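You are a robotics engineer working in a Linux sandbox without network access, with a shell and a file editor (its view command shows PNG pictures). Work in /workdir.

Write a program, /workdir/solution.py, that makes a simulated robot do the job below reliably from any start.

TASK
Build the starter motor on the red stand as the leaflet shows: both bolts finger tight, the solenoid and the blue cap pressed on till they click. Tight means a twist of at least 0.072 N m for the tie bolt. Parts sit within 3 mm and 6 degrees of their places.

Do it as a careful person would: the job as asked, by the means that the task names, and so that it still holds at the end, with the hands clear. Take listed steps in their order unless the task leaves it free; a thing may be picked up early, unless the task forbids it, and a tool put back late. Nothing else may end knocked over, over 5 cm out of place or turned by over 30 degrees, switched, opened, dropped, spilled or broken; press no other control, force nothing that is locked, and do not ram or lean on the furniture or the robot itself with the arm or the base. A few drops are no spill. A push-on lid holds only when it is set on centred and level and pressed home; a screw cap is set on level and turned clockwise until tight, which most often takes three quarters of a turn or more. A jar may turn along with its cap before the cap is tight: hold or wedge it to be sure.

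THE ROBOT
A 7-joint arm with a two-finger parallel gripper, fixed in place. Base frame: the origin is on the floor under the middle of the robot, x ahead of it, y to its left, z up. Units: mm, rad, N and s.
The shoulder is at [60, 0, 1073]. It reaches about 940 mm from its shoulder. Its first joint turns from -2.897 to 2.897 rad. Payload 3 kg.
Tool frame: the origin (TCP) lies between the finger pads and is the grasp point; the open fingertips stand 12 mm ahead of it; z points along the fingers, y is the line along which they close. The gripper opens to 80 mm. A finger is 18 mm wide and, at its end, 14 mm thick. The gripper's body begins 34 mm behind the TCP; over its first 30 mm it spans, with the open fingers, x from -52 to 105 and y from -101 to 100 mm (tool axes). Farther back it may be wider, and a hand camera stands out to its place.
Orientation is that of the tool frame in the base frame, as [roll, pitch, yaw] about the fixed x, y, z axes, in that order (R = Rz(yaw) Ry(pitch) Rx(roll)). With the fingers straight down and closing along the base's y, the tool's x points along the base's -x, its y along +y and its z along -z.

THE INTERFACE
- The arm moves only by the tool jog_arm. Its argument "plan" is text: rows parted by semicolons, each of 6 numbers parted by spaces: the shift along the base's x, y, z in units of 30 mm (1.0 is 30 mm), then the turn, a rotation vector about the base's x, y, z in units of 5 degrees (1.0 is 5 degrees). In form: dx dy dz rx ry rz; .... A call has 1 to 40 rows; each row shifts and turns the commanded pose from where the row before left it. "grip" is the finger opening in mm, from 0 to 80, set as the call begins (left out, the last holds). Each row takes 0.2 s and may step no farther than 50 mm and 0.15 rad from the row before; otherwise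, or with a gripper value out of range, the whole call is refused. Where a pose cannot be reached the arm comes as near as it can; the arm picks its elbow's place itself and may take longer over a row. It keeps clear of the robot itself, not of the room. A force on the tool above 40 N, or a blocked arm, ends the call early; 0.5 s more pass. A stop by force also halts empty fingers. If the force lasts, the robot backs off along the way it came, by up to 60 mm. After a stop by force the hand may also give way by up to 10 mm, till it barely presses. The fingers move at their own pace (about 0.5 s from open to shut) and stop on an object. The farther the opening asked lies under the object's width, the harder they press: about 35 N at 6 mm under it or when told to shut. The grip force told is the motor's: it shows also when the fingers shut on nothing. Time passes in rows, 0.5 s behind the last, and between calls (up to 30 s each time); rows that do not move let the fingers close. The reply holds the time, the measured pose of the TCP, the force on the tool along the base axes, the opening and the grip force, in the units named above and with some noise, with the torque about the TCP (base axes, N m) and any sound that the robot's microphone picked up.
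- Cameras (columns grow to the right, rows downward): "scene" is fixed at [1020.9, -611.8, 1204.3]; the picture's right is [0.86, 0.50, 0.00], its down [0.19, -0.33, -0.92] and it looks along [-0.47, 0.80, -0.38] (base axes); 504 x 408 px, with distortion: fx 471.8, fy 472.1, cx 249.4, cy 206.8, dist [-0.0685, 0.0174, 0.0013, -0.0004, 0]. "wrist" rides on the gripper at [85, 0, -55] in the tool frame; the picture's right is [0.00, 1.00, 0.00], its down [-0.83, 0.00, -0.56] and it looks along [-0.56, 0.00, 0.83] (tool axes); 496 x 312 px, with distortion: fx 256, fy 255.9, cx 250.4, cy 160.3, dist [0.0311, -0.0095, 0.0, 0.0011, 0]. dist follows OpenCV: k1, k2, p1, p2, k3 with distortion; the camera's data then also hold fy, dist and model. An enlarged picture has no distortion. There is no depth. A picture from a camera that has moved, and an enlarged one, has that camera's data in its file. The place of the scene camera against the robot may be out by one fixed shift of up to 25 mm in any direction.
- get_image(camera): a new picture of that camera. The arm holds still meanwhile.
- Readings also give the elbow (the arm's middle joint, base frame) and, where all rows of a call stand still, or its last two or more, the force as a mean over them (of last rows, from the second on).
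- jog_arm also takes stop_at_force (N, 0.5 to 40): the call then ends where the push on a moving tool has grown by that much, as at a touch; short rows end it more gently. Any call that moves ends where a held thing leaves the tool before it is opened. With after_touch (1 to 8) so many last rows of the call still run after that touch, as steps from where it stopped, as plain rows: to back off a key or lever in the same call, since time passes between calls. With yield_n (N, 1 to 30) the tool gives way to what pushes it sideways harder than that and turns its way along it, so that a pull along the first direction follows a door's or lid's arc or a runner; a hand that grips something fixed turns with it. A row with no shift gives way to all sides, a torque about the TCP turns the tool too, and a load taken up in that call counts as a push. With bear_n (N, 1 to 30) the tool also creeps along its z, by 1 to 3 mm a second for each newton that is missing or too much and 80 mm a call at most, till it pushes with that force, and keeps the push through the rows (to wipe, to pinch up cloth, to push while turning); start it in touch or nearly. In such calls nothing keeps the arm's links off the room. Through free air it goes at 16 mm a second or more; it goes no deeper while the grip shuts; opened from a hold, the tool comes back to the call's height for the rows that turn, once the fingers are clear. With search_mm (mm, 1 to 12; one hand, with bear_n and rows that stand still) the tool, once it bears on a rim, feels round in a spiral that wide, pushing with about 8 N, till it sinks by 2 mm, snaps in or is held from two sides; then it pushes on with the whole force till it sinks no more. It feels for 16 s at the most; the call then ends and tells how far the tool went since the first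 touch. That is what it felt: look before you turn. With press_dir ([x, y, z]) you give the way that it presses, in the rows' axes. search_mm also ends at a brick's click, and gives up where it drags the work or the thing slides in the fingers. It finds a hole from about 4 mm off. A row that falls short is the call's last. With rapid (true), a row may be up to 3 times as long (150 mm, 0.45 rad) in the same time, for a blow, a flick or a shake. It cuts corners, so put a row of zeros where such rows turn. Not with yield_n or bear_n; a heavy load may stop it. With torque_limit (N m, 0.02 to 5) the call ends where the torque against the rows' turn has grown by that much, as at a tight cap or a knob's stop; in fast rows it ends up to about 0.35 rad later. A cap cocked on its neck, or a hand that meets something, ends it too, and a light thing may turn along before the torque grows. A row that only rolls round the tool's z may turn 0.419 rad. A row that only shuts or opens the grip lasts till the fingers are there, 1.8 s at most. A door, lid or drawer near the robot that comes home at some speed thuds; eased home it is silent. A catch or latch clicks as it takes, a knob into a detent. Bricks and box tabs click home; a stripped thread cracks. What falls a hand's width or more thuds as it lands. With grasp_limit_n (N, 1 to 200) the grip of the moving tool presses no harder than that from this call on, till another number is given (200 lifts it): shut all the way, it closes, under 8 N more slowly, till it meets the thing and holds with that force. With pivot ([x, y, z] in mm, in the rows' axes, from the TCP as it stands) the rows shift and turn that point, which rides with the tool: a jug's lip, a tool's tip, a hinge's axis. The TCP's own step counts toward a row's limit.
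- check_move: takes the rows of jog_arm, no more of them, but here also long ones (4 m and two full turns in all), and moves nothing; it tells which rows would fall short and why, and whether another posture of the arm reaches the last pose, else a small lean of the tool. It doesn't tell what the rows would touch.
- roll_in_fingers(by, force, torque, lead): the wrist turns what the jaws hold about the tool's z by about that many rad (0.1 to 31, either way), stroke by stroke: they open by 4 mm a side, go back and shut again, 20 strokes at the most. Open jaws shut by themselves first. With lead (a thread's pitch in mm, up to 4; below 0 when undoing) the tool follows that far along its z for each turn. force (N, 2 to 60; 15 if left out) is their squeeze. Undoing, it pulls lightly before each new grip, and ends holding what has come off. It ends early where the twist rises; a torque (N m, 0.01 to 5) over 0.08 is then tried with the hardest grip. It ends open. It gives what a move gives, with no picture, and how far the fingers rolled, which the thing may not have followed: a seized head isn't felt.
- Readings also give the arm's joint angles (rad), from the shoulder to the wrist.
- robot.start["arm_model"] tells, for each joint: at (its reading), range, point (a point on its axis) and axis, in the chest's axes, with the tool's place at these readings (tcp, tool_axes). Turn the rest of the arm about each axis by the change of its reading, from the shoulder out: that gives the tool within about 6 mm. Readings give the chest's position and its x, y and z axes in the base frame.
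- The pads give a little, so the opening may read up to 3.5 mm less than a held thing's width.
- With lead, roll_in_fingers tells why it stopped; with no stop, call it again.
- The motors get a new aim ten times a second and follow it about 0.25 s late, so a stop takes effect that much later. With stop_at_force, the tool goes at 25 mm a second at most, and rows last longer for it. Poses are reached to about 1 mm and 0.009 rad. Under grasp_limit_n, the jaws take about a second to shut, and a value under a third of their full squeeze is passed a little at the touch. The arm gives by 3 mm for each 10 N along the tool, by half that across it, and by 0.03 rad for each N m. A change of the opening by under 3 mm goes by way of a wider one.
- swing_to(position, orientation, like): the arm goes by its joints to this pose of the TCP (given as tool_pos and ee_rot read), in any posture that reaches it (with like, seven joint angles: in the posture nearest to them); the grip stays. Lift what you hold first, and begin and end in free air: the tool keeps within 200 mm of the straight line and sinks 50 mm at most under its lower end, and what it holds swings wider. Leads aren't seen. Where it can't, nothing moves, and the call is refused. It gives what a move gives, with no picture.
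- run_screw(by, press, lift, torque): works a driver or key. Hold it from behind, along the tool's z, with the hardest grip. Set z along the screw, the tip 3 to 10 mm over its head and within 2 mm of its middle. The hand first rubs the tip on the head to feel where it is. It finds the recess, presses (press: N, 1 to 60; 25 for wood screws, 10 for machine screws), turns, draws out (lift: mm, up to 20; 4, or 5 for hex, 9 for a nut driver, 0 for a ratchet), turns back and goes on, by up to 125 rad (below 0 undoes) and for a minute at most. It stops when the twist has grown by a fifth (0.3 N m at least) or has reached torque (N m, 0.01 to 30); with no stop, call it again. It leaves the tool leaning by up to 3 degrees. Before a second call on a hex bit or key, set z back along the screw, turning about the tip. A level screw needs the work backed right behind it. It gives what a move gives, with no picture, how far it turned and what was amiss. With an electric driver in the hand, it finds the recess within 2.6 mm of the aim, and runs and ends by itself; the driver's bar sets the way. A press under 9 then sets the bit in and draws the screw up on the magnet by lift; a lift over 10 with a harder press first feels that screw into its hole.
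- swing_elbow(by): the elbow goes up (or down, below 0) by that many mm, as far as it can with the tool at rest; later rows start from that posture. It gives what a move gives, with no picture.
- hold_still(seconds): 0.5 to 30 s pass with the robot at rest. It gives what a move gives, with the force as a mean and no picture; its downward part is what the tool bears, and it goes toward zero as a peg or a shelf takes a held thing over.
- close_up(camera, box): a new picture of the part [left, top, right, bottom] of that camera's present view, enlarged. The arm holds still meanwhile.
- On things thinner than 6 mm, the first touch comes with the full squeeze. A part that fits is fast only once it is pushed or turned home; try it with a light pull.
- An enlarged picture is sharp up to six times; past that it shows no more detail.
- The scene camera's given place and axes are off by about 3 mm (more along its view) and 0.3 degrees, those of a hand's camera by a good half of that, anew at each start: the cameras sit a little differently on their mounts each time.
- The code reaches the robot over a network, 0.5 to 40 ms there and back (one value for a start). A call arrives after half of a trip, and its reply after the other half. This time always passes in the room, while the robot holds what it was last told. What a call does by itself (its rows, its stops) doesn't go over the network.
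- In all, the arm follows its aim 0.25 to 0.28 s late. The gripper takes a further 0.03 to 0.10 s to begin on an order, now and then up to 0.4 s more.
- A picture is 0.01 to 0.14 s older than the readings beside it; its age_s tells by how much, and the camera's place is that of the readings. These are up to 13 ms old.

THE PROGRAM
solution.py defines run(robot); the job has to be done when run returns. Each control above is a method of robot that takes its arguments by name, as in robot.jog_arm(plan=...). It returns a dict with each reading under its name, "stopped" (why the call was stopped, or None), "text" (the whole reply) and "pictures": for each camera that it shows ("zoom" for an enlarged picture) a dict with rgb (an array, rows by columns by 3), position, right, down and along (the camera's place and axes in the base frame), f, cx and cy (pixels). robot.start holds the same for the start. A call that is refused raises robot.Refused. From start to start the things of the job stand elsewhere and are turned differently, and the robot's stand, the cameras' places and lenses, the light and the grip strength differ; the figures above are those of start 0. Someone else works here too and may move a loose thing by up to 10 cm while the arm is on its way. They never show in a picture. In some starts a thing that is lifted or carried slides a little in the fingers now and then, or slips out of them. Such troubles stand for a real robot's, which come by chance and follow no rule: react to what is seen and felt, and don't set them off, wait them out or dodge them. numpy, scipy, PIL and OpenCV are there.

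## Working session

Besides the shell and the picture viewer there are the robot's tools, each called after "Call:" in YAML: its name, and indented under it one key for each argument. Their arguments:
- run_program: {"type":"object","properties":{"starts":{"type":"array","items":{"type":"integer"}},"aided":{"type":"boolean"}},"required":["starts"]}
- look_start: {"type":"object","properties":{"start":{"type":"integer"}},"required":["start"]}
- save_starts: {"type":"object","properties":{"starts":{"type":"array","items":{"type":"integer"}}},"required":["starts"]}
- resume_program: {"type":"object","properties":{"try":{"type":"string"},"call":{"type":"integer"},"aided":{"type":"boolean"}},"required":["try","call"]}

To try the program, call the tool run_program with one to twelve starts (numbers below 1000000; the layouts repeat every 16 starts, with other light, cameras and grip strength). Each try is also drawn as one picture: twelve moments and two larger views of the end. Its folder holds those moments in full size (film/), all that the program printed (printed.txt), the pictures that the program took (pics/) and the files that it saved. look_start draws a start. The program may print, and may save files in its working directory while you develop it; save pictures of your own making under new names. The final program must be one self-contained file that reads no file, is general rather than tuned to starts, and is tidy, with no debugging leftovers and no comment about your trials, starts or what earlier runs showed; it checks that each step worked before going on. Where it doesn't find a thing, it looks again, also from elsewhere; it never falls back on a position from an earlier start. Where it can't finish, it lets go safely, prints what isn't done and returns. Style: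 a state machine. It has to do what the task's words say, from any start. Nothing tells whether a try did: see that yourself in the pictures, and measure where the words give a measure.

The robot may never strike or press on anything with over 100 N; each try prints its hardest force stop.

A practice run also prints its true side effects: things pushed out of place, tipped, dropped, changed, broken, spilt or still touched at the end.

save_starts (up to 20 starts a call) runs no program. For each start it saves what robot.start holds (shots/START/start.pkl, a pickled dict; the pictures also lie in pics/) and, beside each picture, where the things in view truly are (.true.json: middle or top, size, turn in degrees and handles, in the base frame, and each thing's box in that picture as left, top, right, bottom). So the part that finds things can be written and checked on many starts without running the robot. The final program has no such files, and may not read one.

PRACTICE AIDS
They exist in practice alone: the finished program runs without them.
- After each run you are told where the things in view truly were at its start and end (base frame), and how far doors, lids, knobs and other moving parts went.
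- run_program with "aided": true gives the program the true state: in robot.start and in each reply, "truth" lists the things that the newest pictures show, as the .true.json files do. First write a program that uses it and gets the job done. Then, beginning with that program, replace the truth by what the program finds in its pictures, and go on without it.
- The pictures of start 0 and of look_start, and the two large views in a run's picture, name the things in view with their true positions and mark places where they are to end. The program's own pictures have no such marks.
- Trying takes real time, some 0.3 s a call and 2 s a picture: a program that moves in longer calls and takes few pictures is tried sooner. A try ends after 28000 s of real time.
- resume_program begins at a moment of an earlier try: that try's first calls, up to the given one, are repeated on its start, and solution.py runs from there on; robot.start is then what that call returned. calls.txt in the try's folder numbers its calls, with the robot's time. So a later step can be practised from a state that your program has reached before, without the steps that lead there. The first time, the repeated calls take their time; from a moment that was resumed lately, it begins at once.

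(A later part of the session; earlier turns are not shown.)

```bash
cd /workdir && ls && wc -l src/* && cp -r src tmp/src_v5 && cat dev/t_log.py && cat dev/build.sh && cat dev/t_drop.py
```

```text
__pycache__
dev
pics
runs
shots
solution.py
src
start0
tmp
   264 src/a_geometry.py
   236 src/b_parts.py
   471 src/c_vision.py
   218 src/d_arm.py
   259 src/e_bench.py
   310 src/f_plan.py
   573 src/g_job.py
  2331 total


# ======== development tail: logging, snapshots, resuming
import pickle as _pk, time as _t, traceback as _tb, base64 as _b64, zlib as _z, re as _re
RESUME = None
STOP_AT = None
def _six(T): return ' '.join(f'{v:.2f}' for v in np.r_[T[:3,3],np.degrees(Rotation.from_matrix(T[:3,:3]).as_euler('xyz'))])
class _Log:
    n=0; pic=0; state=''; job=None; f=None; snaps={}; pics=[]; truth=None
def _say(*a):
    print(*a,file=_Log.f,flush=True)
class _Proxy:
    def __init__(s,r): s._r=r; s.start=r.start; s.Refused=r.Refused
    def __getattr__(s,name):
        fn=getattr(s._r,name)
        def call(**k):
            _Log.n+=1
            r=fn(**k)
            if r.get('truth'): _Log.truth=r['truth']
            if 'tool_pos' in r and name not in('get_image',) and (_Log.state not in('survey','calibrate','find_stand','scan') or r['stopped']):
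                kk={a:b for a,b in k.items() if a!='plan'}
                extra=[l for l in r['text'].split('\n') if not _re.match(r'(time_s|tool_pos|ee_rot|ft_force|wrist_torque|gripper_width|grip_force|joint angles|joints allow|mean force|elbow|chest|$)',l)]
                _say(f"    #{_Log.n} {name} {k.get('plan','').count(';')+1} {kk} t={r['time_s']} p={r['tool_pos']} F={r['ft_force']} w={r['gripper_width']} g={r['grip_force']}",' | '.join(extra).replace('the force on the tool changed by as much as was asked; the commanded pose now lies on the row\'s line, as far along as the tool got','TOUCH').replace('the commanded pose is now the measured one','RESET')[:600])
            return r
        return call
_like=likeness
def likeness(pictures,solids,pose,gap=0.8):
    v=_like(pictures,solids,pose,gap); j=_Log.job
    if _Log.state not in('survey','find_stand') and gap<1.4:
        for p in pictures:
            if not hasattr(p,'num'):
                p.num=len(_Log.pics); _Log.pics.append(dict(jpg=cv2.imencode('.png',p.rgb)[1],f=p.f,middle=p.middle,pose=p.pose,told=p.told,hand=p.screens[0][1] if p.screens else None,w=getattr(p,'w',80),state=_Log.state,n=_Log.n,fits=[]))
            _Log.pics[p.num]['fits'].append((next((k.name for k in (*KINDS,BOLT_HEAD) if k.solids is solids),'stand'),pose))
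        if _Log.state not in('examine','run_down'): _say(f'  see {[p.num for p in pictures]} {v:.2f} stand[{_six(inv(j.bench.stand)@pose)}]', f'grip[{_six(inv(j.arm.pose)@pose@j.errand.grip)}]' if j.held is not None else '')
    return v
_ll=least_likeness
def least_likeness(pictures,solids,pose):
    likeness(pictures,solids,pose); return _ll(pictures,solids,pose)
_lk=likeliest
def likeliest(things):
    things=list(things); t=_lk(things); j=_Log.job
    _say(f'  best {len(_Log.pics)-1} {t.score:.2f} stand[{_six(inv(j.bench.stand)@t.pose)}] lean {lean_of(t.pose):.0f} of',' '.join(f'{x.score:.2f}/{lean_of(x.pose):.0f}' for x in sorted(things,key=lambda x:-x.score)[1:6])); return t
_shoot=HandCamera.shoot
def _sh(s,*a,**k):
    p=_shoot(s,*a,**k); p.w=s.arm.opening; return p
HandCamera.shoot=_sh
def _pack(p): return dict(jpg=cv2.imencode('.jpg',p.rgb,[1,90])[1].tobytes(),f=p.f,middle=p.middle,pose=p.pose,told=p.told,hand=p.screens[0][1])
def _unpack(d):
    T=d['told']; return Picture(dict(rgb=cv2.imdecode(np.frombuffer(d['jpg'],np.uint8),1),f=d['f'],cx=d['middle'][0],cy=d['middle'][1],position=T[:3,3],right=T[:3,0],down=T[:3,1],along=T[:3,2]),inv(T)@d['pose'],[(finger_boxes(80),d['hand'])])
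_fs=Bench.find_strays; _Log.scans=[]
def _fs2(s,p,e,k):
    _Log.scans.append((_Log.n,_pack(p),[o.picture for o in _Log.job.outlooks].index(e),k.name)); return _fs(s,p,e,k)
Bench.find_strays=_fs2
_note=Arm.note
def _nt(s,reply,*a,**k):
    aim=s.aim; r=_note(s,reply,*a,**k)
    if aim is not None: _Log.errs.append((_Log.n,_Log.state,bool(r),aim,s.pose,s.aim,reply.get('elbow'),reply.get('joint angles')))
    return r
Arm.note=_nt; _Log.errs=[]
_again=Job.again
def _ag(s,state,why,most):
    if 'too often' not in why: _say('  AGAIN',why)
    return _again(s,state,why,most)
Job.again=_ag
def _enc(o):
    if isinstance(o,Kind): return ('K',o.name)
    if isinstance(o,Thing): return ('T',id(o),{k:_enc(v) for k,v in vars(o).items()})
    if isinstance(o,Errand): return ('G',{k:_enc(v) for k,v in vars(o).items()})
    if isinstance(o,Band): return ('B',dict(vars(o)))
    if isinstance(o,Prism): return ('P',o.corners,o.foot,o.top)
    if isinstance(o,list): return [_enc(x) for x in o]
    return o.copy() if isinstance(o,np.ndarray) else o
def _dec(o,memo):
    if isinstance(o,list): return [_dec(x,memo) for x in o]
    if isinstance(o,tuple) and isinstance(o[0],str):
        if o[0]=='K': return next(k for k in KINDS if k.name==o[1])
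        if o[0]=='T': return memo.setdefault(o[1],Thing(**{k:_dec(v,memo) for k,v in o[2].items() if k!='eye'}))
        if o[0]=='G': return Errand(**{k:_dec(v,memo) for k,v in o[1].items()})
        if o[0]=='B': return Band(**o[1])
        if o[0]=='P': return Prism(*o[1:])
    return o
def _snap(j):
    b=j.bench
    return dict(state=_Log.state,steps=len(j.steps),aim=j.arm.aim,mount=j.camera.mount,stand=b.stand,
        bench={k:_enc(v) for k,v in vars(b).items() if k not in('chart','stand','clutter')},clutter=_z.compress(b.clutter.tobytes()),job={k:_enc(getattr(j,k)) for k in('errand','held','source')})
def _wrap(name):
    fn=getattr(Job,name)
    def state(s):
        _Log.state=name
        if s.bench and name!='scan': _Log.snaps[_Log.n]=_snap(s)
        _say(f'{name.upper()} {s.step.kind.name if s.steps else ""} call={_Log.n} cpu={_t.process_time():.0f} real={_t.time()-_Log.t0:.0f}')
        if STOP_AT and STOP_AT==(name,len(s.steps)): return None
        e=s.errand
        if name=='approach': _say(f'  {e.part.kind.name} cost {e.cost:.1f} tilt {180-lean_of(e.grip):.0f} lean {180-lean_of(e.part.pose@e.grip):.0f}>{180-lean_of(e.place@e.grip):.0f} partlean {lean_of(e.part.pose):.0f}>{lean_of(e.place):.0f} w{e.band.width} z{e.grip[2,3]:.0f} open {e.opening} skew {lean_of(e.skew):.0f},{e.skew[1,3]:.0f} {"" if e.final else "PARK"}')
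        if name=='rake': _say(f'  STROKE {e.part.kind.name} cost {e.cost:.1f} drags {e.drags} lean {180-lean_of(e.part.pose@e.grip):.0f} by {(inv(s.bench.stand)@(e.place-e.part.pose))[:2,3].round()}')
        r=fn(s)
        if name=='scan' and s.strays: _say('  strays',[(round(float(t.score),2),apply(inv(s.bench.stand),t.middle).round().astype(int).tolist(),round(lean_of(t.pose))) for t in sorted(s.strays,key=lambda t:-t.score)[:3]])
        if name=='survey': _say('  found',len(s.bench.loose),[(t.kind.name[:9],round(float(t.score),2)) for t in s.bench.loose if 0<t.score<0.5])
        return r
    setattr(Job,name,state)
_names=list(vars(Job)); 
for _n in _names[_names.index('find_stand'):_names.index('let_go')+1]:
    if getattr(Job,_n).__code__.co_argcount==1 and _n not in('holds','clicked'): _wrap(_n)
def run(robot):
    _Log.f=open('log.txt','w'); _Log.t0=_t.time()
    try:
        if RESUME: _Log.n=RESUME[0]
        j=_Log.job=Job(_Proxy(robot)); first='find_stand'
        if RESUME:
            d=_pk.loads(_z.decompress(_b64.b64decode(RESUME[1]))); memo={}
            j.steps=j.steps[-d['steps']:]; j.arm.aim=d['aim']; j.arm.samples=6; j.camera.mount=d['mount']; j.bench=Bench(d['stand']); first=RESUME[2] or d['state']
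            j.bench.clutter=np.frombuffer(_z.decompress(d['clutter']),np.uint8).reshape(j.bench.clutter.shape).copy()
            j.outlooks=[Outlook(h,t,_unpack(p)) for h,t,p in d['outlooks']]
            for k,v in d['bench'].items(): setattr(j.bench,k,_dec(v,memo))
            for k,v in d['job'].items(): setattr(j,k,_dec(v,memo))
        j.run(getattr(j,first))
    except Exception:
        print(_tb.format_exc()[-900:]); _say(_tb.format_exc())
    _say(f'END left={len(_Log.job.steps)} call={_Log.n} cpu={_t.process_time():.0f} real={_t.time()-_Log.t0:.0f}')
    _pk.dump(dict(snaps=_Log.snaps,pics=_Log.pics,errs=_Log.errs,outlooks=[(o.hand,o.target,_pack(o.picture)) for o in _Log.job.outlooks],scans=_Log.scans),open('log.pkl','wb'))
#!/bin/bash
# build.sh [tail file]: joins the sources (and a development tail) into solution.py
cd /workdir; cat src/[a-z]_*.py $@ > solution.py; python3 -m py_compile solution.py


# ======== development tail: practises the recovery by letting parts go on the way
import zlib as _zz
_carry0=Job.carry; _H=dict(done=set(),rng=None)
def _idx(j): return next(i for i,s in enumerate(LEAFLET) if s is j.step)
def _carry(s):
    if _H['rng'] is None:
        _H['rng']=rng=np.random.default_rng(_zz.crc32(str(s.robot.start['tool_pos']).encode()+str(s.robot.start['ft_force']).encode()))
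        _H['set']=PLANS[rng.integers(len(PLANS))]; _say('  AGAIN harness plan',_H['set'])
    i=_idx(s); rng=_H['rng']; arm=s.arm
    if i in _H['set'] and i not in _H['done'] and s.errand.final and s.holds():
        _H['done'].add(i); home,entry=s.destination()
        rows=low_route(s.bench,arm.aim,shift(z=entry+8)@home,s.part,s.held); r=int(rng.integers(len(rows)//4,len(rows)-2))
        _say(f'  AGAIN HARNESS drops {s.part.kind.name} at row {r}/{len(rows)} stand {apply(inv(s.bench.stand),(rows[r]@s.held)[:3,3]).round()}')
        if not arm.follow(rows[:r]):
            arm.follow([rows[r]]*2,grip=float(min(arm.opening+8,80))); arm.grip(0)
        return s.lose
    return _carry0(s)
Job.carry=_carry
_let0=Job.let_go
def _let(s):
    _let0(s); i=_idx(s); _say('  AGAIN GAVE UP',s.trouble); print('gave up',s.step.kind.name,s.trouble)
    if i<13 and not isinstance(s.trouble,s.robot.Refused):
        s.steps=LEAFLET[13:16]; s.trouble=None; s.tries.clear(); s.held=None; s.arm.sounds=''; _H['set']=(*_H.get('set',()),13,14)
        return s.choose
Job.let_go=_let
PLANS=[(0,1,13,14),(1,7,14),(0,7,11),(7,12,13),(11,13,14)]
```

```bash
cd /workdir && cat src/a_geometry.py src/b_parts.py
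```

```text
"""Builds the starter motor on the red stand, as a state machine.

The parts are known by their shapes. Their outlines are fitted to the edges in the hand
camera's pictures: on the bench, in the fingers and once more on the motor.
Units are mm, N and s; angles are in degrees unless a name or comment says rad.
A pose is a 4 x 4 matrix in the base frame.
"""
import copy
import itertools
from collections import Counter
from dataclasses import dataclass, field, replace
from functools import cache, cached_property, partial

import cv2
import numpy as np
from numpy.lib.stride_tricks import sliding_window_view
from scipy import linalg, ndimage
from scipy.interpolate import interp1d
from scipy.spatial import ConvexHull
from scipy.spatial.transform import Rotation


# ---------------------------------------------------------------------------- geometry

def shift(x=0.0, y=0.0, z=0.0):
    pose = np.eye(4)
    pose[:3, 3] = x, y, z
    return pose


def turn(axis, degrees):
    i, j = {'x': (1, 2), 'y': (2, 0), 'z': (0, 1)}[axis]
    cos, sin = np.cos(np.radians(degrees)), np.sin(np.radians(degrees))
    pose = np.eye(4)
    pose[i, i], pose[i, j], pose[j, i], pose[j, j] = cos, -sin, sin, cos
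    return pose


def twist(six):
    """The pose given by a shift and a rotation vector (rad)."""
    pose = shift(*six[:3])
    pose[:3, :3] = Rotation.from_rotvec(six[3:]).as_matrix()
    return pose


inv = np.linalg.inv
norm = np.linalg.norm


def unit(vectors):
    return vectors / (norm(vectors, axis=-1, keepdims=True) + 1e-12)


def apply(pose, points):
    return np.asarray(points, float) @ pose[:3, :3].T + pose[:3, 3]


def yaw_of(pose):
    return np.degrees(np.arctan2(pose[1, 0], pose[0, 0]))


def lean_of(pose):
    return np.degrees(np.arccos(np.clip(pose[2, 2], -1, 1)))


def wrap(degrees, period=360):
    return (degrees + period / 2) % period - period / 2


def rotation_between(start, end):
    return Rotation.from_matrix(end[:3, :3] @ start[:3, :3].T).as_rotvec()


def line_points(start, end, gap):
    """Points along a line, each followed by the line's direction."""
    start, end = np.asarray(start, float), np.asarray(end, float)
    length = norm(end - start)
    count = max(1, round(length / gap))
    points = start + (end - start) * ((np.arange(count) + 0.5) / count)[:, None]
    return np.hstack([points, np.tile((end - start) / length, (count, 1))])


def circle(radius, z):
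    a = np.arange(16) * np.pi / 8
    return np.c_[radius * np.cos(a), radius * np.sin(a), z + 0 * a]


FAR = 350   # from here on, the camera does not show teeth and coils


class Lathe:
    """A solid of revolution about an upright axis, given by its (radius, height) section."""
    CELL = 0.1

    def __init__(self, *section, at=(0, 0)):
        self.section, self.at = np.array(section, float), np.array(at, float)
        self.radius, self.top = self.section.max(0)
        self.foot = self.section[:, 1].min()

    @cached_property
    def filled(self):
        corners = np.round((self.section - (0, self.foot)) / self.CELL).astype(np.int32) + (0, 1)
        cells = np.zeros(corners.max(0)[::-1] + 2, np.uint8)
        return cv2.erode(cv2.fillPoly(cells, [corners], 1), np.ones((3, 3))) > 0

    def contains(self, points):
        rows = (points[..., 2] - self.foot) / self.CELL + 1.5
        columns = np.hypot(points[..., 0] - self.at[0], points[..., 1] - self.at[1]) / self.CELL
        height, width = self.filled.shape
        return self.filled[np.clip(rows, 0, height - 1).astype(int),
                           np.minimum(columns + 0.5, width - 1).astype(int)]

    @cached_property
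    def shoulders(self):
        """The corners of the section that no other corner both overtops and outreaches."""
        return np.array([corner for corner in self.section if (self.section >= corner).all(1).sum() == 1])

    def distance(self, points):
        """The distance from the solid, with its hollows filled."""
        radii, heights = norm(points[..., :2] - self.at, axis=-1), points[..., 2]
        outside = np.min([np.maximum(radii - r, heights - z) for r, z in self.shoulders], 0)
        return np.maximum(outside, self.foot - heights)

    def profile(self):
        """Points (radius, height) that bound the solid."""
        return np.vstack([self.section, self.shoulders])

    def hulls(self):
        """Sets of points whose convex hulls make up the solid."""
        return [np.vstack([circle(r, self.foot), circle(r, z)]) + (*self.at, 0) for r, z in self.shoulders]

    def edges(self, eye, gap):
        found = []
        bearing = np.arctan2(*(eye[:2] - self.at)[::-1])
        distance = norm(eye[:2] - self.at)
        for (r, z), (next_r, next_z) in zip(self.section, np.roll(self.section, -1, 0)):
            if r == 0:
                continue
            a = np.linspace(0, 2 * np.pi, max(16, round(2 * np.pi * r / gap)), endpoint=False)
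            cos, sin, zero = np.cos(a), np.sin(a), 0 * a
            found.append(np.c_[r * cos, r * sin, z + zero, -sin, cos, zero])
            if r == next_r and distance > r:
                for side in (-1, 1):
                    a = bearing + side * np.arccos(r / distance)
                    x, y = r * np.cos(a), r * np.sin(a)
                    found.append(line_points((x, y, z), (x, y, next_z), gap))
        return np.vstack(found) + (*self.at, 0, 0, 0, 0)


class Cog(Lathe):
    """A spur gear with a bore."""

    def __init__(self, teeth, bore, root, tip, height):
        super().__init__((bore, 0), (root + 0.1, 0), (root + 0.1, height), (bore, height))
        self.radius, self.bore, self.blank = tip, rod(bore, 0, height), rod(tip - 0.4, 0, height)
        self.shoulders = np.array([(tip, height), (tip, 0)])
        a = (np.arange(teeth)[:, None] + (-0.35, -0.12, 0.12, 0.35)).ravel() * 2 * np.pi / teeth
        self.corners = np.c_[np.cos(a), np.sin(a)] * np.tile((root, tip, tip, root), teeth)[:, None]

    def edges(self, eye, gap):
        found = [self.bore.edges(eye, gap)]
        if norm(eye) > FAR:
            return np.vstack([*found, self.blank.edges(eye, gap)])
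        for a, b in zip(self.corners, np.roll(self.corners, -1, 0)):
            found += [line_points((*a, z), (*b, z), gap) for z in (self.foot, self.top)]
            if a @ eye[:2] > 0.86 * self.radius * norm(eye[:2]):
                found.append(line_points((*a, self.foot), (*a, self.top), gap))
        return np.vstack(found)


class Coil(Lathe):
    """A right-handed helical spring."""

    def __init__(self, radius, wire, turns, height):
        super().__init__((radius - wire, 0), (radius + wire, 0), (radius + wire, height), (radius - wire, height))
        self.middle, self.wire, self.turns = radius, wire, turns
        self.lead = (height - 2 * wire) / (2 * np.pi * turns)   # per rad

    def contains(self, points):
        x, y, z = np.moveaxis(points, -1, 0)
        above = wrap(z - self.wire - self.lead * np.arctan2(y, x), 2 * np.pi * self.lead)
        return (np.hypot(np.hypot(x, y) - self.middle, above) < self.wire - 0.05) & (0 < z) & (z < self.top)

    def edges(self, eye, gap):
        if norm(eye) > FAR:
            return super().edges(eye, gap)
        a = np.arange(0, 2 * np.pi * self.turns, gap / self.middle)
        points = np.c_[self.middle * np.cos(a), self.middle * np.sin(a), self.wire + self.lead * a]
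        along = unit(np.c_[-points[:, 1], points[:, 0], self.lead + 0 * a])
        aside = self.wire * unit(np.cross(along, eye - points))
        return np.vstack([np.c_[points + side * aside, along] for side in (-1, 1)])


class Prism:
    """An upright solid on a convex polygon whose corners run anticlockwise."""
    at = np.zeros(2)

    def __init__(self, corners, foot, top):
        self.corners, self.foot, self.top = np.array(corners, float), foot, top
        sides = np.roll(self.corners, -1, 0) - self.corners
        self.normals = sides[:, ::-1] * (1, -1) / norm(sides, axis=1)[:, None]
        self.offsets = (self.normals * self.corners).sum(1)

    def profile(self):
        return np.array([(norm(self.corners, axis=1).max(), z) for z in (self.foot, self.top)])

    def contains(self, points):
        return self.distance(points) < -0.1

    def distance(self, points):
        beside = (points[..., :2] @ self.normals.T - self.offsets).max(-1)
        return np.maximum(beside, np.maximum(self.foot - points[..., 2], points[..., 2] - self.top))

    def hulls(self):
        return [np.array([(*corner, z) for corner in self.corners for z in (self.foot, self.top)])]

    def edges(self, eye, gap):
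        found = []
        for a, b in zip(self.corners, np.roll(self.corners, -1, 0)):
            found += [line_points((*a, z), (*b, z), gap) for z in (self.foot, self.top)]
            found.append(line_points((*a, self.foot), (*a, self.top), gap))
        return np.vstack(found)


def box(x0, x1, y0, y1, foot, top, yaw=0):
    corners = np.array([(x0, y0), (x1, y0), (x1, y1), (x0, y1)])
    return Prism(corners @ turn('z', yaw)[:2, :2].T, foot, top)


def hexagon(across_flats, foot, top, at=(0, 0), yaw=0):
    a = np.radians(yaw + np.arange(0, 360, 60))
    return Prism(np.c_[np.cos(a), np.sin(a)] * across_flats / np.sqrt(3) + at, foot, top)


def rod(radius, foot, top, at=(0, 0)):
    return Lathe((0, foot), (radius, foot), (radius, top), (0, top), at=at)


RAY_STEPS = np.r_[0.4, 0.8, np.arange(1.5, 30, 1.0), np.arange(30, 130, 2.5)]


def hidden(solids, points, eye):
    """Which of the points the solids hide from the eye (all in one frame)."""
    rays = (eye - points) / norm(eye - points, axis=1)[:, None]
    samples = points[:, None] + rays[:, None] * RAY_STEPS[:, None]
    result = np.zeros(len(points), bool)
    for solid in solids:
        level = (solid.foot < samples[..., 2]) & (samples[..., 2] < solid.top) & ~result[:, None]
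        result[np.nonzero(level)[0][solid.contains(samples[level])]] = True
    return result


def outline(solids, eye, gap, screens=()):
    """The points of the solids' edges that the eye sees, and the edges' directions there.

    screens lists other things that may hide them, as (solids, pose in the solids' frame).
    """
    edges = np.vstack([solid.edges(eye, gap) for solid in solids])
    for others, pose in ((solids, np.eye(4)), *screens):
        back = inv(pose)
        edges = edges[~hidden(others, apply(back, edges[:, :3]), apply(back, eye))]
    return edges[:, :3], edges[:, 3:]


# ---------------------------------------------------------------------------- the things

BENCH_HEIGHT = 740      # nominal; the stand's fit gives the true height
SOLENOID_X = 56
LUG_Y = 37
BOLT_PITCH = 1.0
LEAFLET_SLOPE = 2.0
TOOLBOX_HEIGHT = 200
TOOLBOX_SHADOW = 4      # at its foot
PINS = [tuple(apply(turn('z', a), (14.3, 0, 0))[:2]) for a in (90, 210, 330)]

# The stand's frame: on the bench under the motor's axis, x towards the solenoid.
STAND = [
    Lathe((19.4, 50), (31, 50), (31, 72), (26, 72), (26, 75.8), (24.8, 77), (21.5, 77), (19.4, 74.9)),
    Lathe((11.4, 54.4), (23, 54.4), (23, 72), (15, 72), (15, 75.9), (14, 77), (12.6, 77), (11.4, 75.7),
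          at=(SOLENOID_X, 0)),
    *[Lathe((3.3, 50), (8.2, 50), (8.2, 72), (5.6, 72), (3.3, 69.7), at=(0, y)) for y in (-LUG_Y, LUG_Y)],
    box(-48.3, 91, -54.2, 54.2, 44, 49.8)]
STAND_FOOT = box(-63.2, 106, -68, 68, 0, 6)
STAND_SCREWS = [hexagon(7.6, z, z + 3, (21.4 + i * x, j * y), 30)
                for x, y, z in ((60.8, 45.6, 50), (76.7, 60, 6)) for i in (-1, 1) for j in (-1, 1)]

# The wooden block's frame: on the bench under the armature's hole.
BOLT_HOLES = (54, 102)
SPARE_HOLE = (0, -66)
BLOCK = [box(-38, 131.8, -96, 27, 0, 52), box(-13.8, 13.8, -80, -52.4, 51.9, 52.1),
         box(53, 67, -73, -59, 51.9, 52.1), rod(3, 52, 64, (102, -66))]

STEEL, BRASS, CREAM = (-0.1, -0.12), (-0.02, 0.24), (-0.04, 0.01)
COPPER, RED, BLUE = (0.16, 0.04), (0.5, -0.05), (-0.48, -0.6)


@dataclass
class Band:
    """A stretch of a part that the fingers can grip."""
    width: float
    low: float
    high: float
    drop: float = 0         # held here, the part has to be let go this far above its place


@dataclass(eq=False)
class Kind:
    """A kind of part. Its frame lies on its axis, at its foot."""
    name: str
    solids: list
    bands: list             # the first is for a standing part
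    hue: tuple              # against that of the bench
    entry: float            # this far above its place it begins to engage
    period: float = 0       # it looks the same again after this turn; 0 if it is round
    notch: float = 3        # a turn that just shows
    reversible: bool = False    # it looks the same upside down
    keyed: bool = False     # the leaflet shows how it is to be turned
    flats: tuple = ()       # directions along which the fingers must close
    marks: tuple = ()       # circles (radius, height) by which it is told from afar
    rests_at: float = 0     # the height of its foot while it waits in the wooden block

    @property
    def height(self):
        return max(solid.top for solid in self.solids)

    @cached_property
    def profile(self):
        """Points (radius, height) that bound the part as it spins."""
        return np.vstack([solid.profile() + (norm(solid.at), 0) for solid in self.solids])

    @property
    def radius(self):
        return self.profile[:, 0].max()

    @property
    def size(self):
        return np.hypot(self.height, 2 * self.radius)

    @property
    def slack(self):
        """By how much a first, rough match of its outline may be off."""
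        return 1 + self.size / 60

    @property
    def yaws(self):
        return np.arange(0, self.period or 1, self.notch)

    @property
    def spin(self):
        """How far (rad) a fit may turn it about its axis."""
        return np.radians(self.notch) * bool(self.period)

    @cached_property
    def rests(self):
        """The poses in which it can come to rest on a level floor, with its middle over the origin."""
        grid = np.mgrid[-30:31, -30:31, 0.5:self.height].reshape(3, -1).T
        centre = grid[np.any([solid.contains(grid) for solid in self.solids], 0)].mean(0)
        # Pins prop it up in pairs, along a line that lies half as far out as they do.
        side = np.vstack([solid.profile() + (norm(solid.at) / 2, 0) for solid in self.solids])
        hull, found = ConvexHull(np.vstack([side, side * (-1, 1)])), []
        for ends, (outward, upward, offset) in zip(hull.points[hull.simplices], hull.equations):
            pose = shift(z=-offset) @ turn('y', np.degrees(np.arctan2(outward, -upward)))
            pose[0, 3] = -pose[0, 2] * self.height / 2
            first, last = sorted(apply(pose, np.insert(ends, 1, 0, axis=1))[:, 0])
            if outward > -1e-6 and first < apply(pose, centre)[0] < last and last - first > 0.15 * self.height:
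                found.append(pose)
        return [pose for pose in found if not self.reversible or lean_of(pose) < 170]


PINION = Kind(
    'pinion drive',
    [Lathe((0, 18), (18.9, 18), (18.9, 35.8), (17.4, 37.4), (12, 37.4), (12, 59.9), (7.8, 59.9),
           (6.4, 58.3), (6.4, 20), (0, 20)), rod(12, 0, 18.1)],
    bands=[Band(24, 48.5, 60), Band(38, 16, 30)], hue=STEEL, entry=47, marks=((12, 60), (7.2, 59), (18.9, 35)))
CARRIER = Kind(
    'planet carrier',
    [Lathe((0, 0), (5.1, 0), (6, 1.1), (6, 46.1), (20.9, 46.1), (20.9, 53.3), (20.2, 54), (0, 54)),
     *[Lathe((0, 54), (3, 54), (3, 63.8), (1.9, 64.9), (0, 64.9), at=pin) for pin in PINS]],
    bands=[Band(42, 41.5, 53.3), Band(12, 12, 40)], hue=STEEL, entry=47, period=120, keyed=True, marks=((20.9, 53),))
PLANET = Kind(
    'planet gear', [Cog(16, 3.3, 7.85, 9.3, 12)],
    bands=[Band(18.5, 2, 12)], hue=BRASS, entry=11, period=22.5, reversible=True,
    marks=((8.6, 12), (8.8, 2), (3.3, 12)))
RING = Kind(
    'ring gear',
    [Lathe((23.8, 0), (30, 0), (30, 39.8), (25.8, 39.8), (25.8, 43.4), (24.9, 44.9), (23.8, 44.9))],
    bands=[Band(60, 22, 40)], hue=CREAM, entry=38, marks=((30, 40), (23.8, 45), (25.8, 41)))
DISC = Kind(
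    'bearing disc',
    [Lathe((5.6, 0), (23.3, 0), (23.3, 2), (11, 2), (11, 13), (6.9, 13), (5.6, 11.5))],
    bands=[Band(22, 7.8, 13)], hue=BRASS, entry=7, marks=((23.3, 2), (11, 13), (6.2, 12)))
ARMATURE = Kind(
    'armature',
    [Lathe((0, 30.3), (20.9, 30.3), (20.9, 66), (12, 75), (12, 92), (4, 92), (4, 108), (3, 109), (0, 109)),
     rod(5, 0, 30.4)],
    bands=[Band(24, 77.5, 92), Band(42, 38, 66)], hue=COPPER, entry=25, marks=((20.9, 66), (12, 92), (3.7, 108)), rests_at=27)
YOKE = Kind(
    'field yoke',
    [Lathe((21.9, 0), (29.9, 0), (29.9, 39.2), (29.9, 45.2), (29.9, 67.8), (27.3, 67.8), (26.3, 66.8),
           (26.3, 63), (21.9, 63))],
    bands=[Band(60, 54, 68), Band(60, 6, 44)], hue=STEEL, entry=62, marks=((29.9, 68), (26.6, 67), (21.9, 63)))
BRUSHES = Kind(
    'brush ring',
    [Lathe((12.55, 0.2), (25.85, 0.2), (25.85, 2.9), (12.55, 2.9)),
     *[box(14.5, 23.5, -5, 5, 3, 16, yaw) for yaw in (45, 135, 225, 315)]],
    bands=[Band(47, 6.5, 16)], hue=COPPER, entry=16, period=90, keyed=True, flats=(45, 135), marks=((25.9, 2), (12.5, 3)))
BRACKET = Kind(
    'rear bracket',
    [Lathe((4.25, 0), (30, 0), (30, 16.3), (28.5, 18), (11, 18), (11, 27.8), (10, 29), (4.25, 29)),
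     *[Lathe((3.4, 11.4), (7.8, 11.4), (7.8, 17.7), (4.7, 17.7), (3.4, 16.4), at=(0, y))
       for y in (-LUG_Y, LUG_Y)]],
    bands=[Band(22, 19.3, 28)], hue=STEEL, entry=28, period=180, keyed=True, flats=tuple(np.arange(0, 180, 22.5)), marks=((30, 16), (10.7, 28), (4.3, 29)))
BOLT = Kind(
    'tie bolt',
    [rod(6, 136, 137.1), hexagon(10, 137, 146, yaw=30), rod(2.45, 0, 136.2)],
    bands=[Band(10, 138, 146), Band(5, 110, 136, 21), Band(5, 60, 100, 75)], hue=BRASS, entry=137, period=60, flats=(0, 60, 120), marks=((6, 136), (5.3, 146)), rests_at=5)
BOLT_HEAD = replace(BOLT, name='bolt head', solids=BOLT.solids[:2])
CORE = Kind(
    'solenoid core',
    [Lathe((0, 0), (10.2, 0), (11, 0.8), (11, 7.5), (11, 10.4), (11, 42.5), (9.7, 44), (3, 44), (3, 54.7),
           (1.9, 56), (0, 56))],
    bands=[Band(22, 26, 42.5), Band(22, -4, 20)], hue=STEEL, entry=23, marks=((10.8, 43), (3, 55), (11, 1)))
SPRING = Kind(
    'return spring', [Coil(5.05, 0.65, 6, 20)],
    bands=[Band(12, 2, 20)], hue=RED, entry=12, period=360, notch=20, reversible=True,
    marks=((5.8, 20), (5.8, 10), (5.8, 1)), rests_at=52)
CAN = Kind(
    'solenoid can',
    [Lathe((0, 0), (21.9, 0), (21.9, 56.6), (20.9, 57.1), (20.9, 67.3), (18.8, 69.7), (0, 69.7)),
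     *[solid for y in (-11, 11) for solid in (
         Lathe((0, 73.7), (3.7, 73.7), (3.7, 81.3), (3.1, 82.2), (0, 82.2), at=(0, y)),
         hexagon(11.3, 69.7, 73.7, (0, y), 90))]],
    bands=[Band(44, 37, 56), Band(44, 0, 26)], hue=STEEL, entry=48, period=180, keyed=True, flats=tuple(range(0, 180, 18)), marks=((20.8, 67), (21.9, 56), (21.9, 0)))
CAP = Kind(
    'blue cap', [Lathe((0, 0), (13.4, 0), (13.4, 12.8), (12.5, 14), (0, 14))],
    bands=[Band(27, 2, 13)], hue=BLUE, entry=11, marks=((13.2, 13.5),))
KINDS = (PINION, CARRIER, PLANET, RING, DISC, ARMATURE, YOKE, BRUSHES, BRACKET, BOLT, CORE, SPRING, CAN, CAP)


@dataclass(eq=False)
class Thing:
    kind: Kind
    pose: np.ndarray
    score: float = 0.0
    parked: int = 0                                 # how often it has been put down on the way
    balked: list = field(default_factory=list)      # poses in which the hand did not get to it

    @property
    def middle(self):
        return apply(self.pose, (0, 0, self.kind.height / 2))

    @property
    def neck(self):
        """The thing's frame, raised to where it is gripped."""
        return self.pose @ shift(z=self.kind.bands[0].low + 4)

    @property
    def stands(self):
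        return lean_of(self.pose) < 8

    @property
    def uphill(self):
        """The direction, about its own axis, of the side that is uppermost."""
        return np.degrees(np.arctan2(self.pose[2, 1], self.pose[2, 0]))

    def skin(self):
        """Points on the thing's outside, however it is turned about its axis."""
        rings = [circle(r, z) for r, z in self.kind.profile]
        return apply(self.pose, np.vstack([*rings, np.linspace(0, (0, 0, self.kind.height), 15)]))

    def hulls(self):
        return [apply(self.pose, hull) for solid in self.kind.solids for hull in solid.hulls()]

    @property
    def top(self):
        return self.skin()[:, 2].max()

    def bounds(self, margin):
        """Points around the thing, that far off it."""
        ends = self.kind.profile[:, 1].min() - margin / 2, self.kind.height + margin / 2
        return apply(self.pose, np.vstack([circle(self.kind.radius + margin, z) for z in ends]))


@dataclass
class Step:
    kind: Kind
    seat: tuple             # where the part's foot belongs, in the stand's frame
    fastening: str = ''
    proud: float = 0        # it rests this much higher before it is fastened


LEAFLET = [
    Step(PINION, (0, 0, 30)), Step(CARRIER, (0, 0, 44)), *[Step(PLANET, (*pin, 98)) for pin in PINS],
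    Step(RING, (0, 0, 72)), Step(DISC, (0, 0, 110)), Step(ARMATURE, (0, 0, 98)), Step(YOKE, (0, 0, 112)),
    Step(BRUSHES, (0, 0, 175)), Step(BRACKET, (0, 0, 180)),
    *[Step(BOLT, (0, y, 61.7), 'screw', 6) for y in (LUG_Y, -LUG_Y)],
    Step(CORE, (SOLENOID_X, 0, 54.4)), Step(SPRING, (SOLENOID_X, 0, 98.4)),
    Step(CAN, (SOLENOID_X, 0, 72), 'press'), Step(CAP, (0, 0, 199), 'press')]
```

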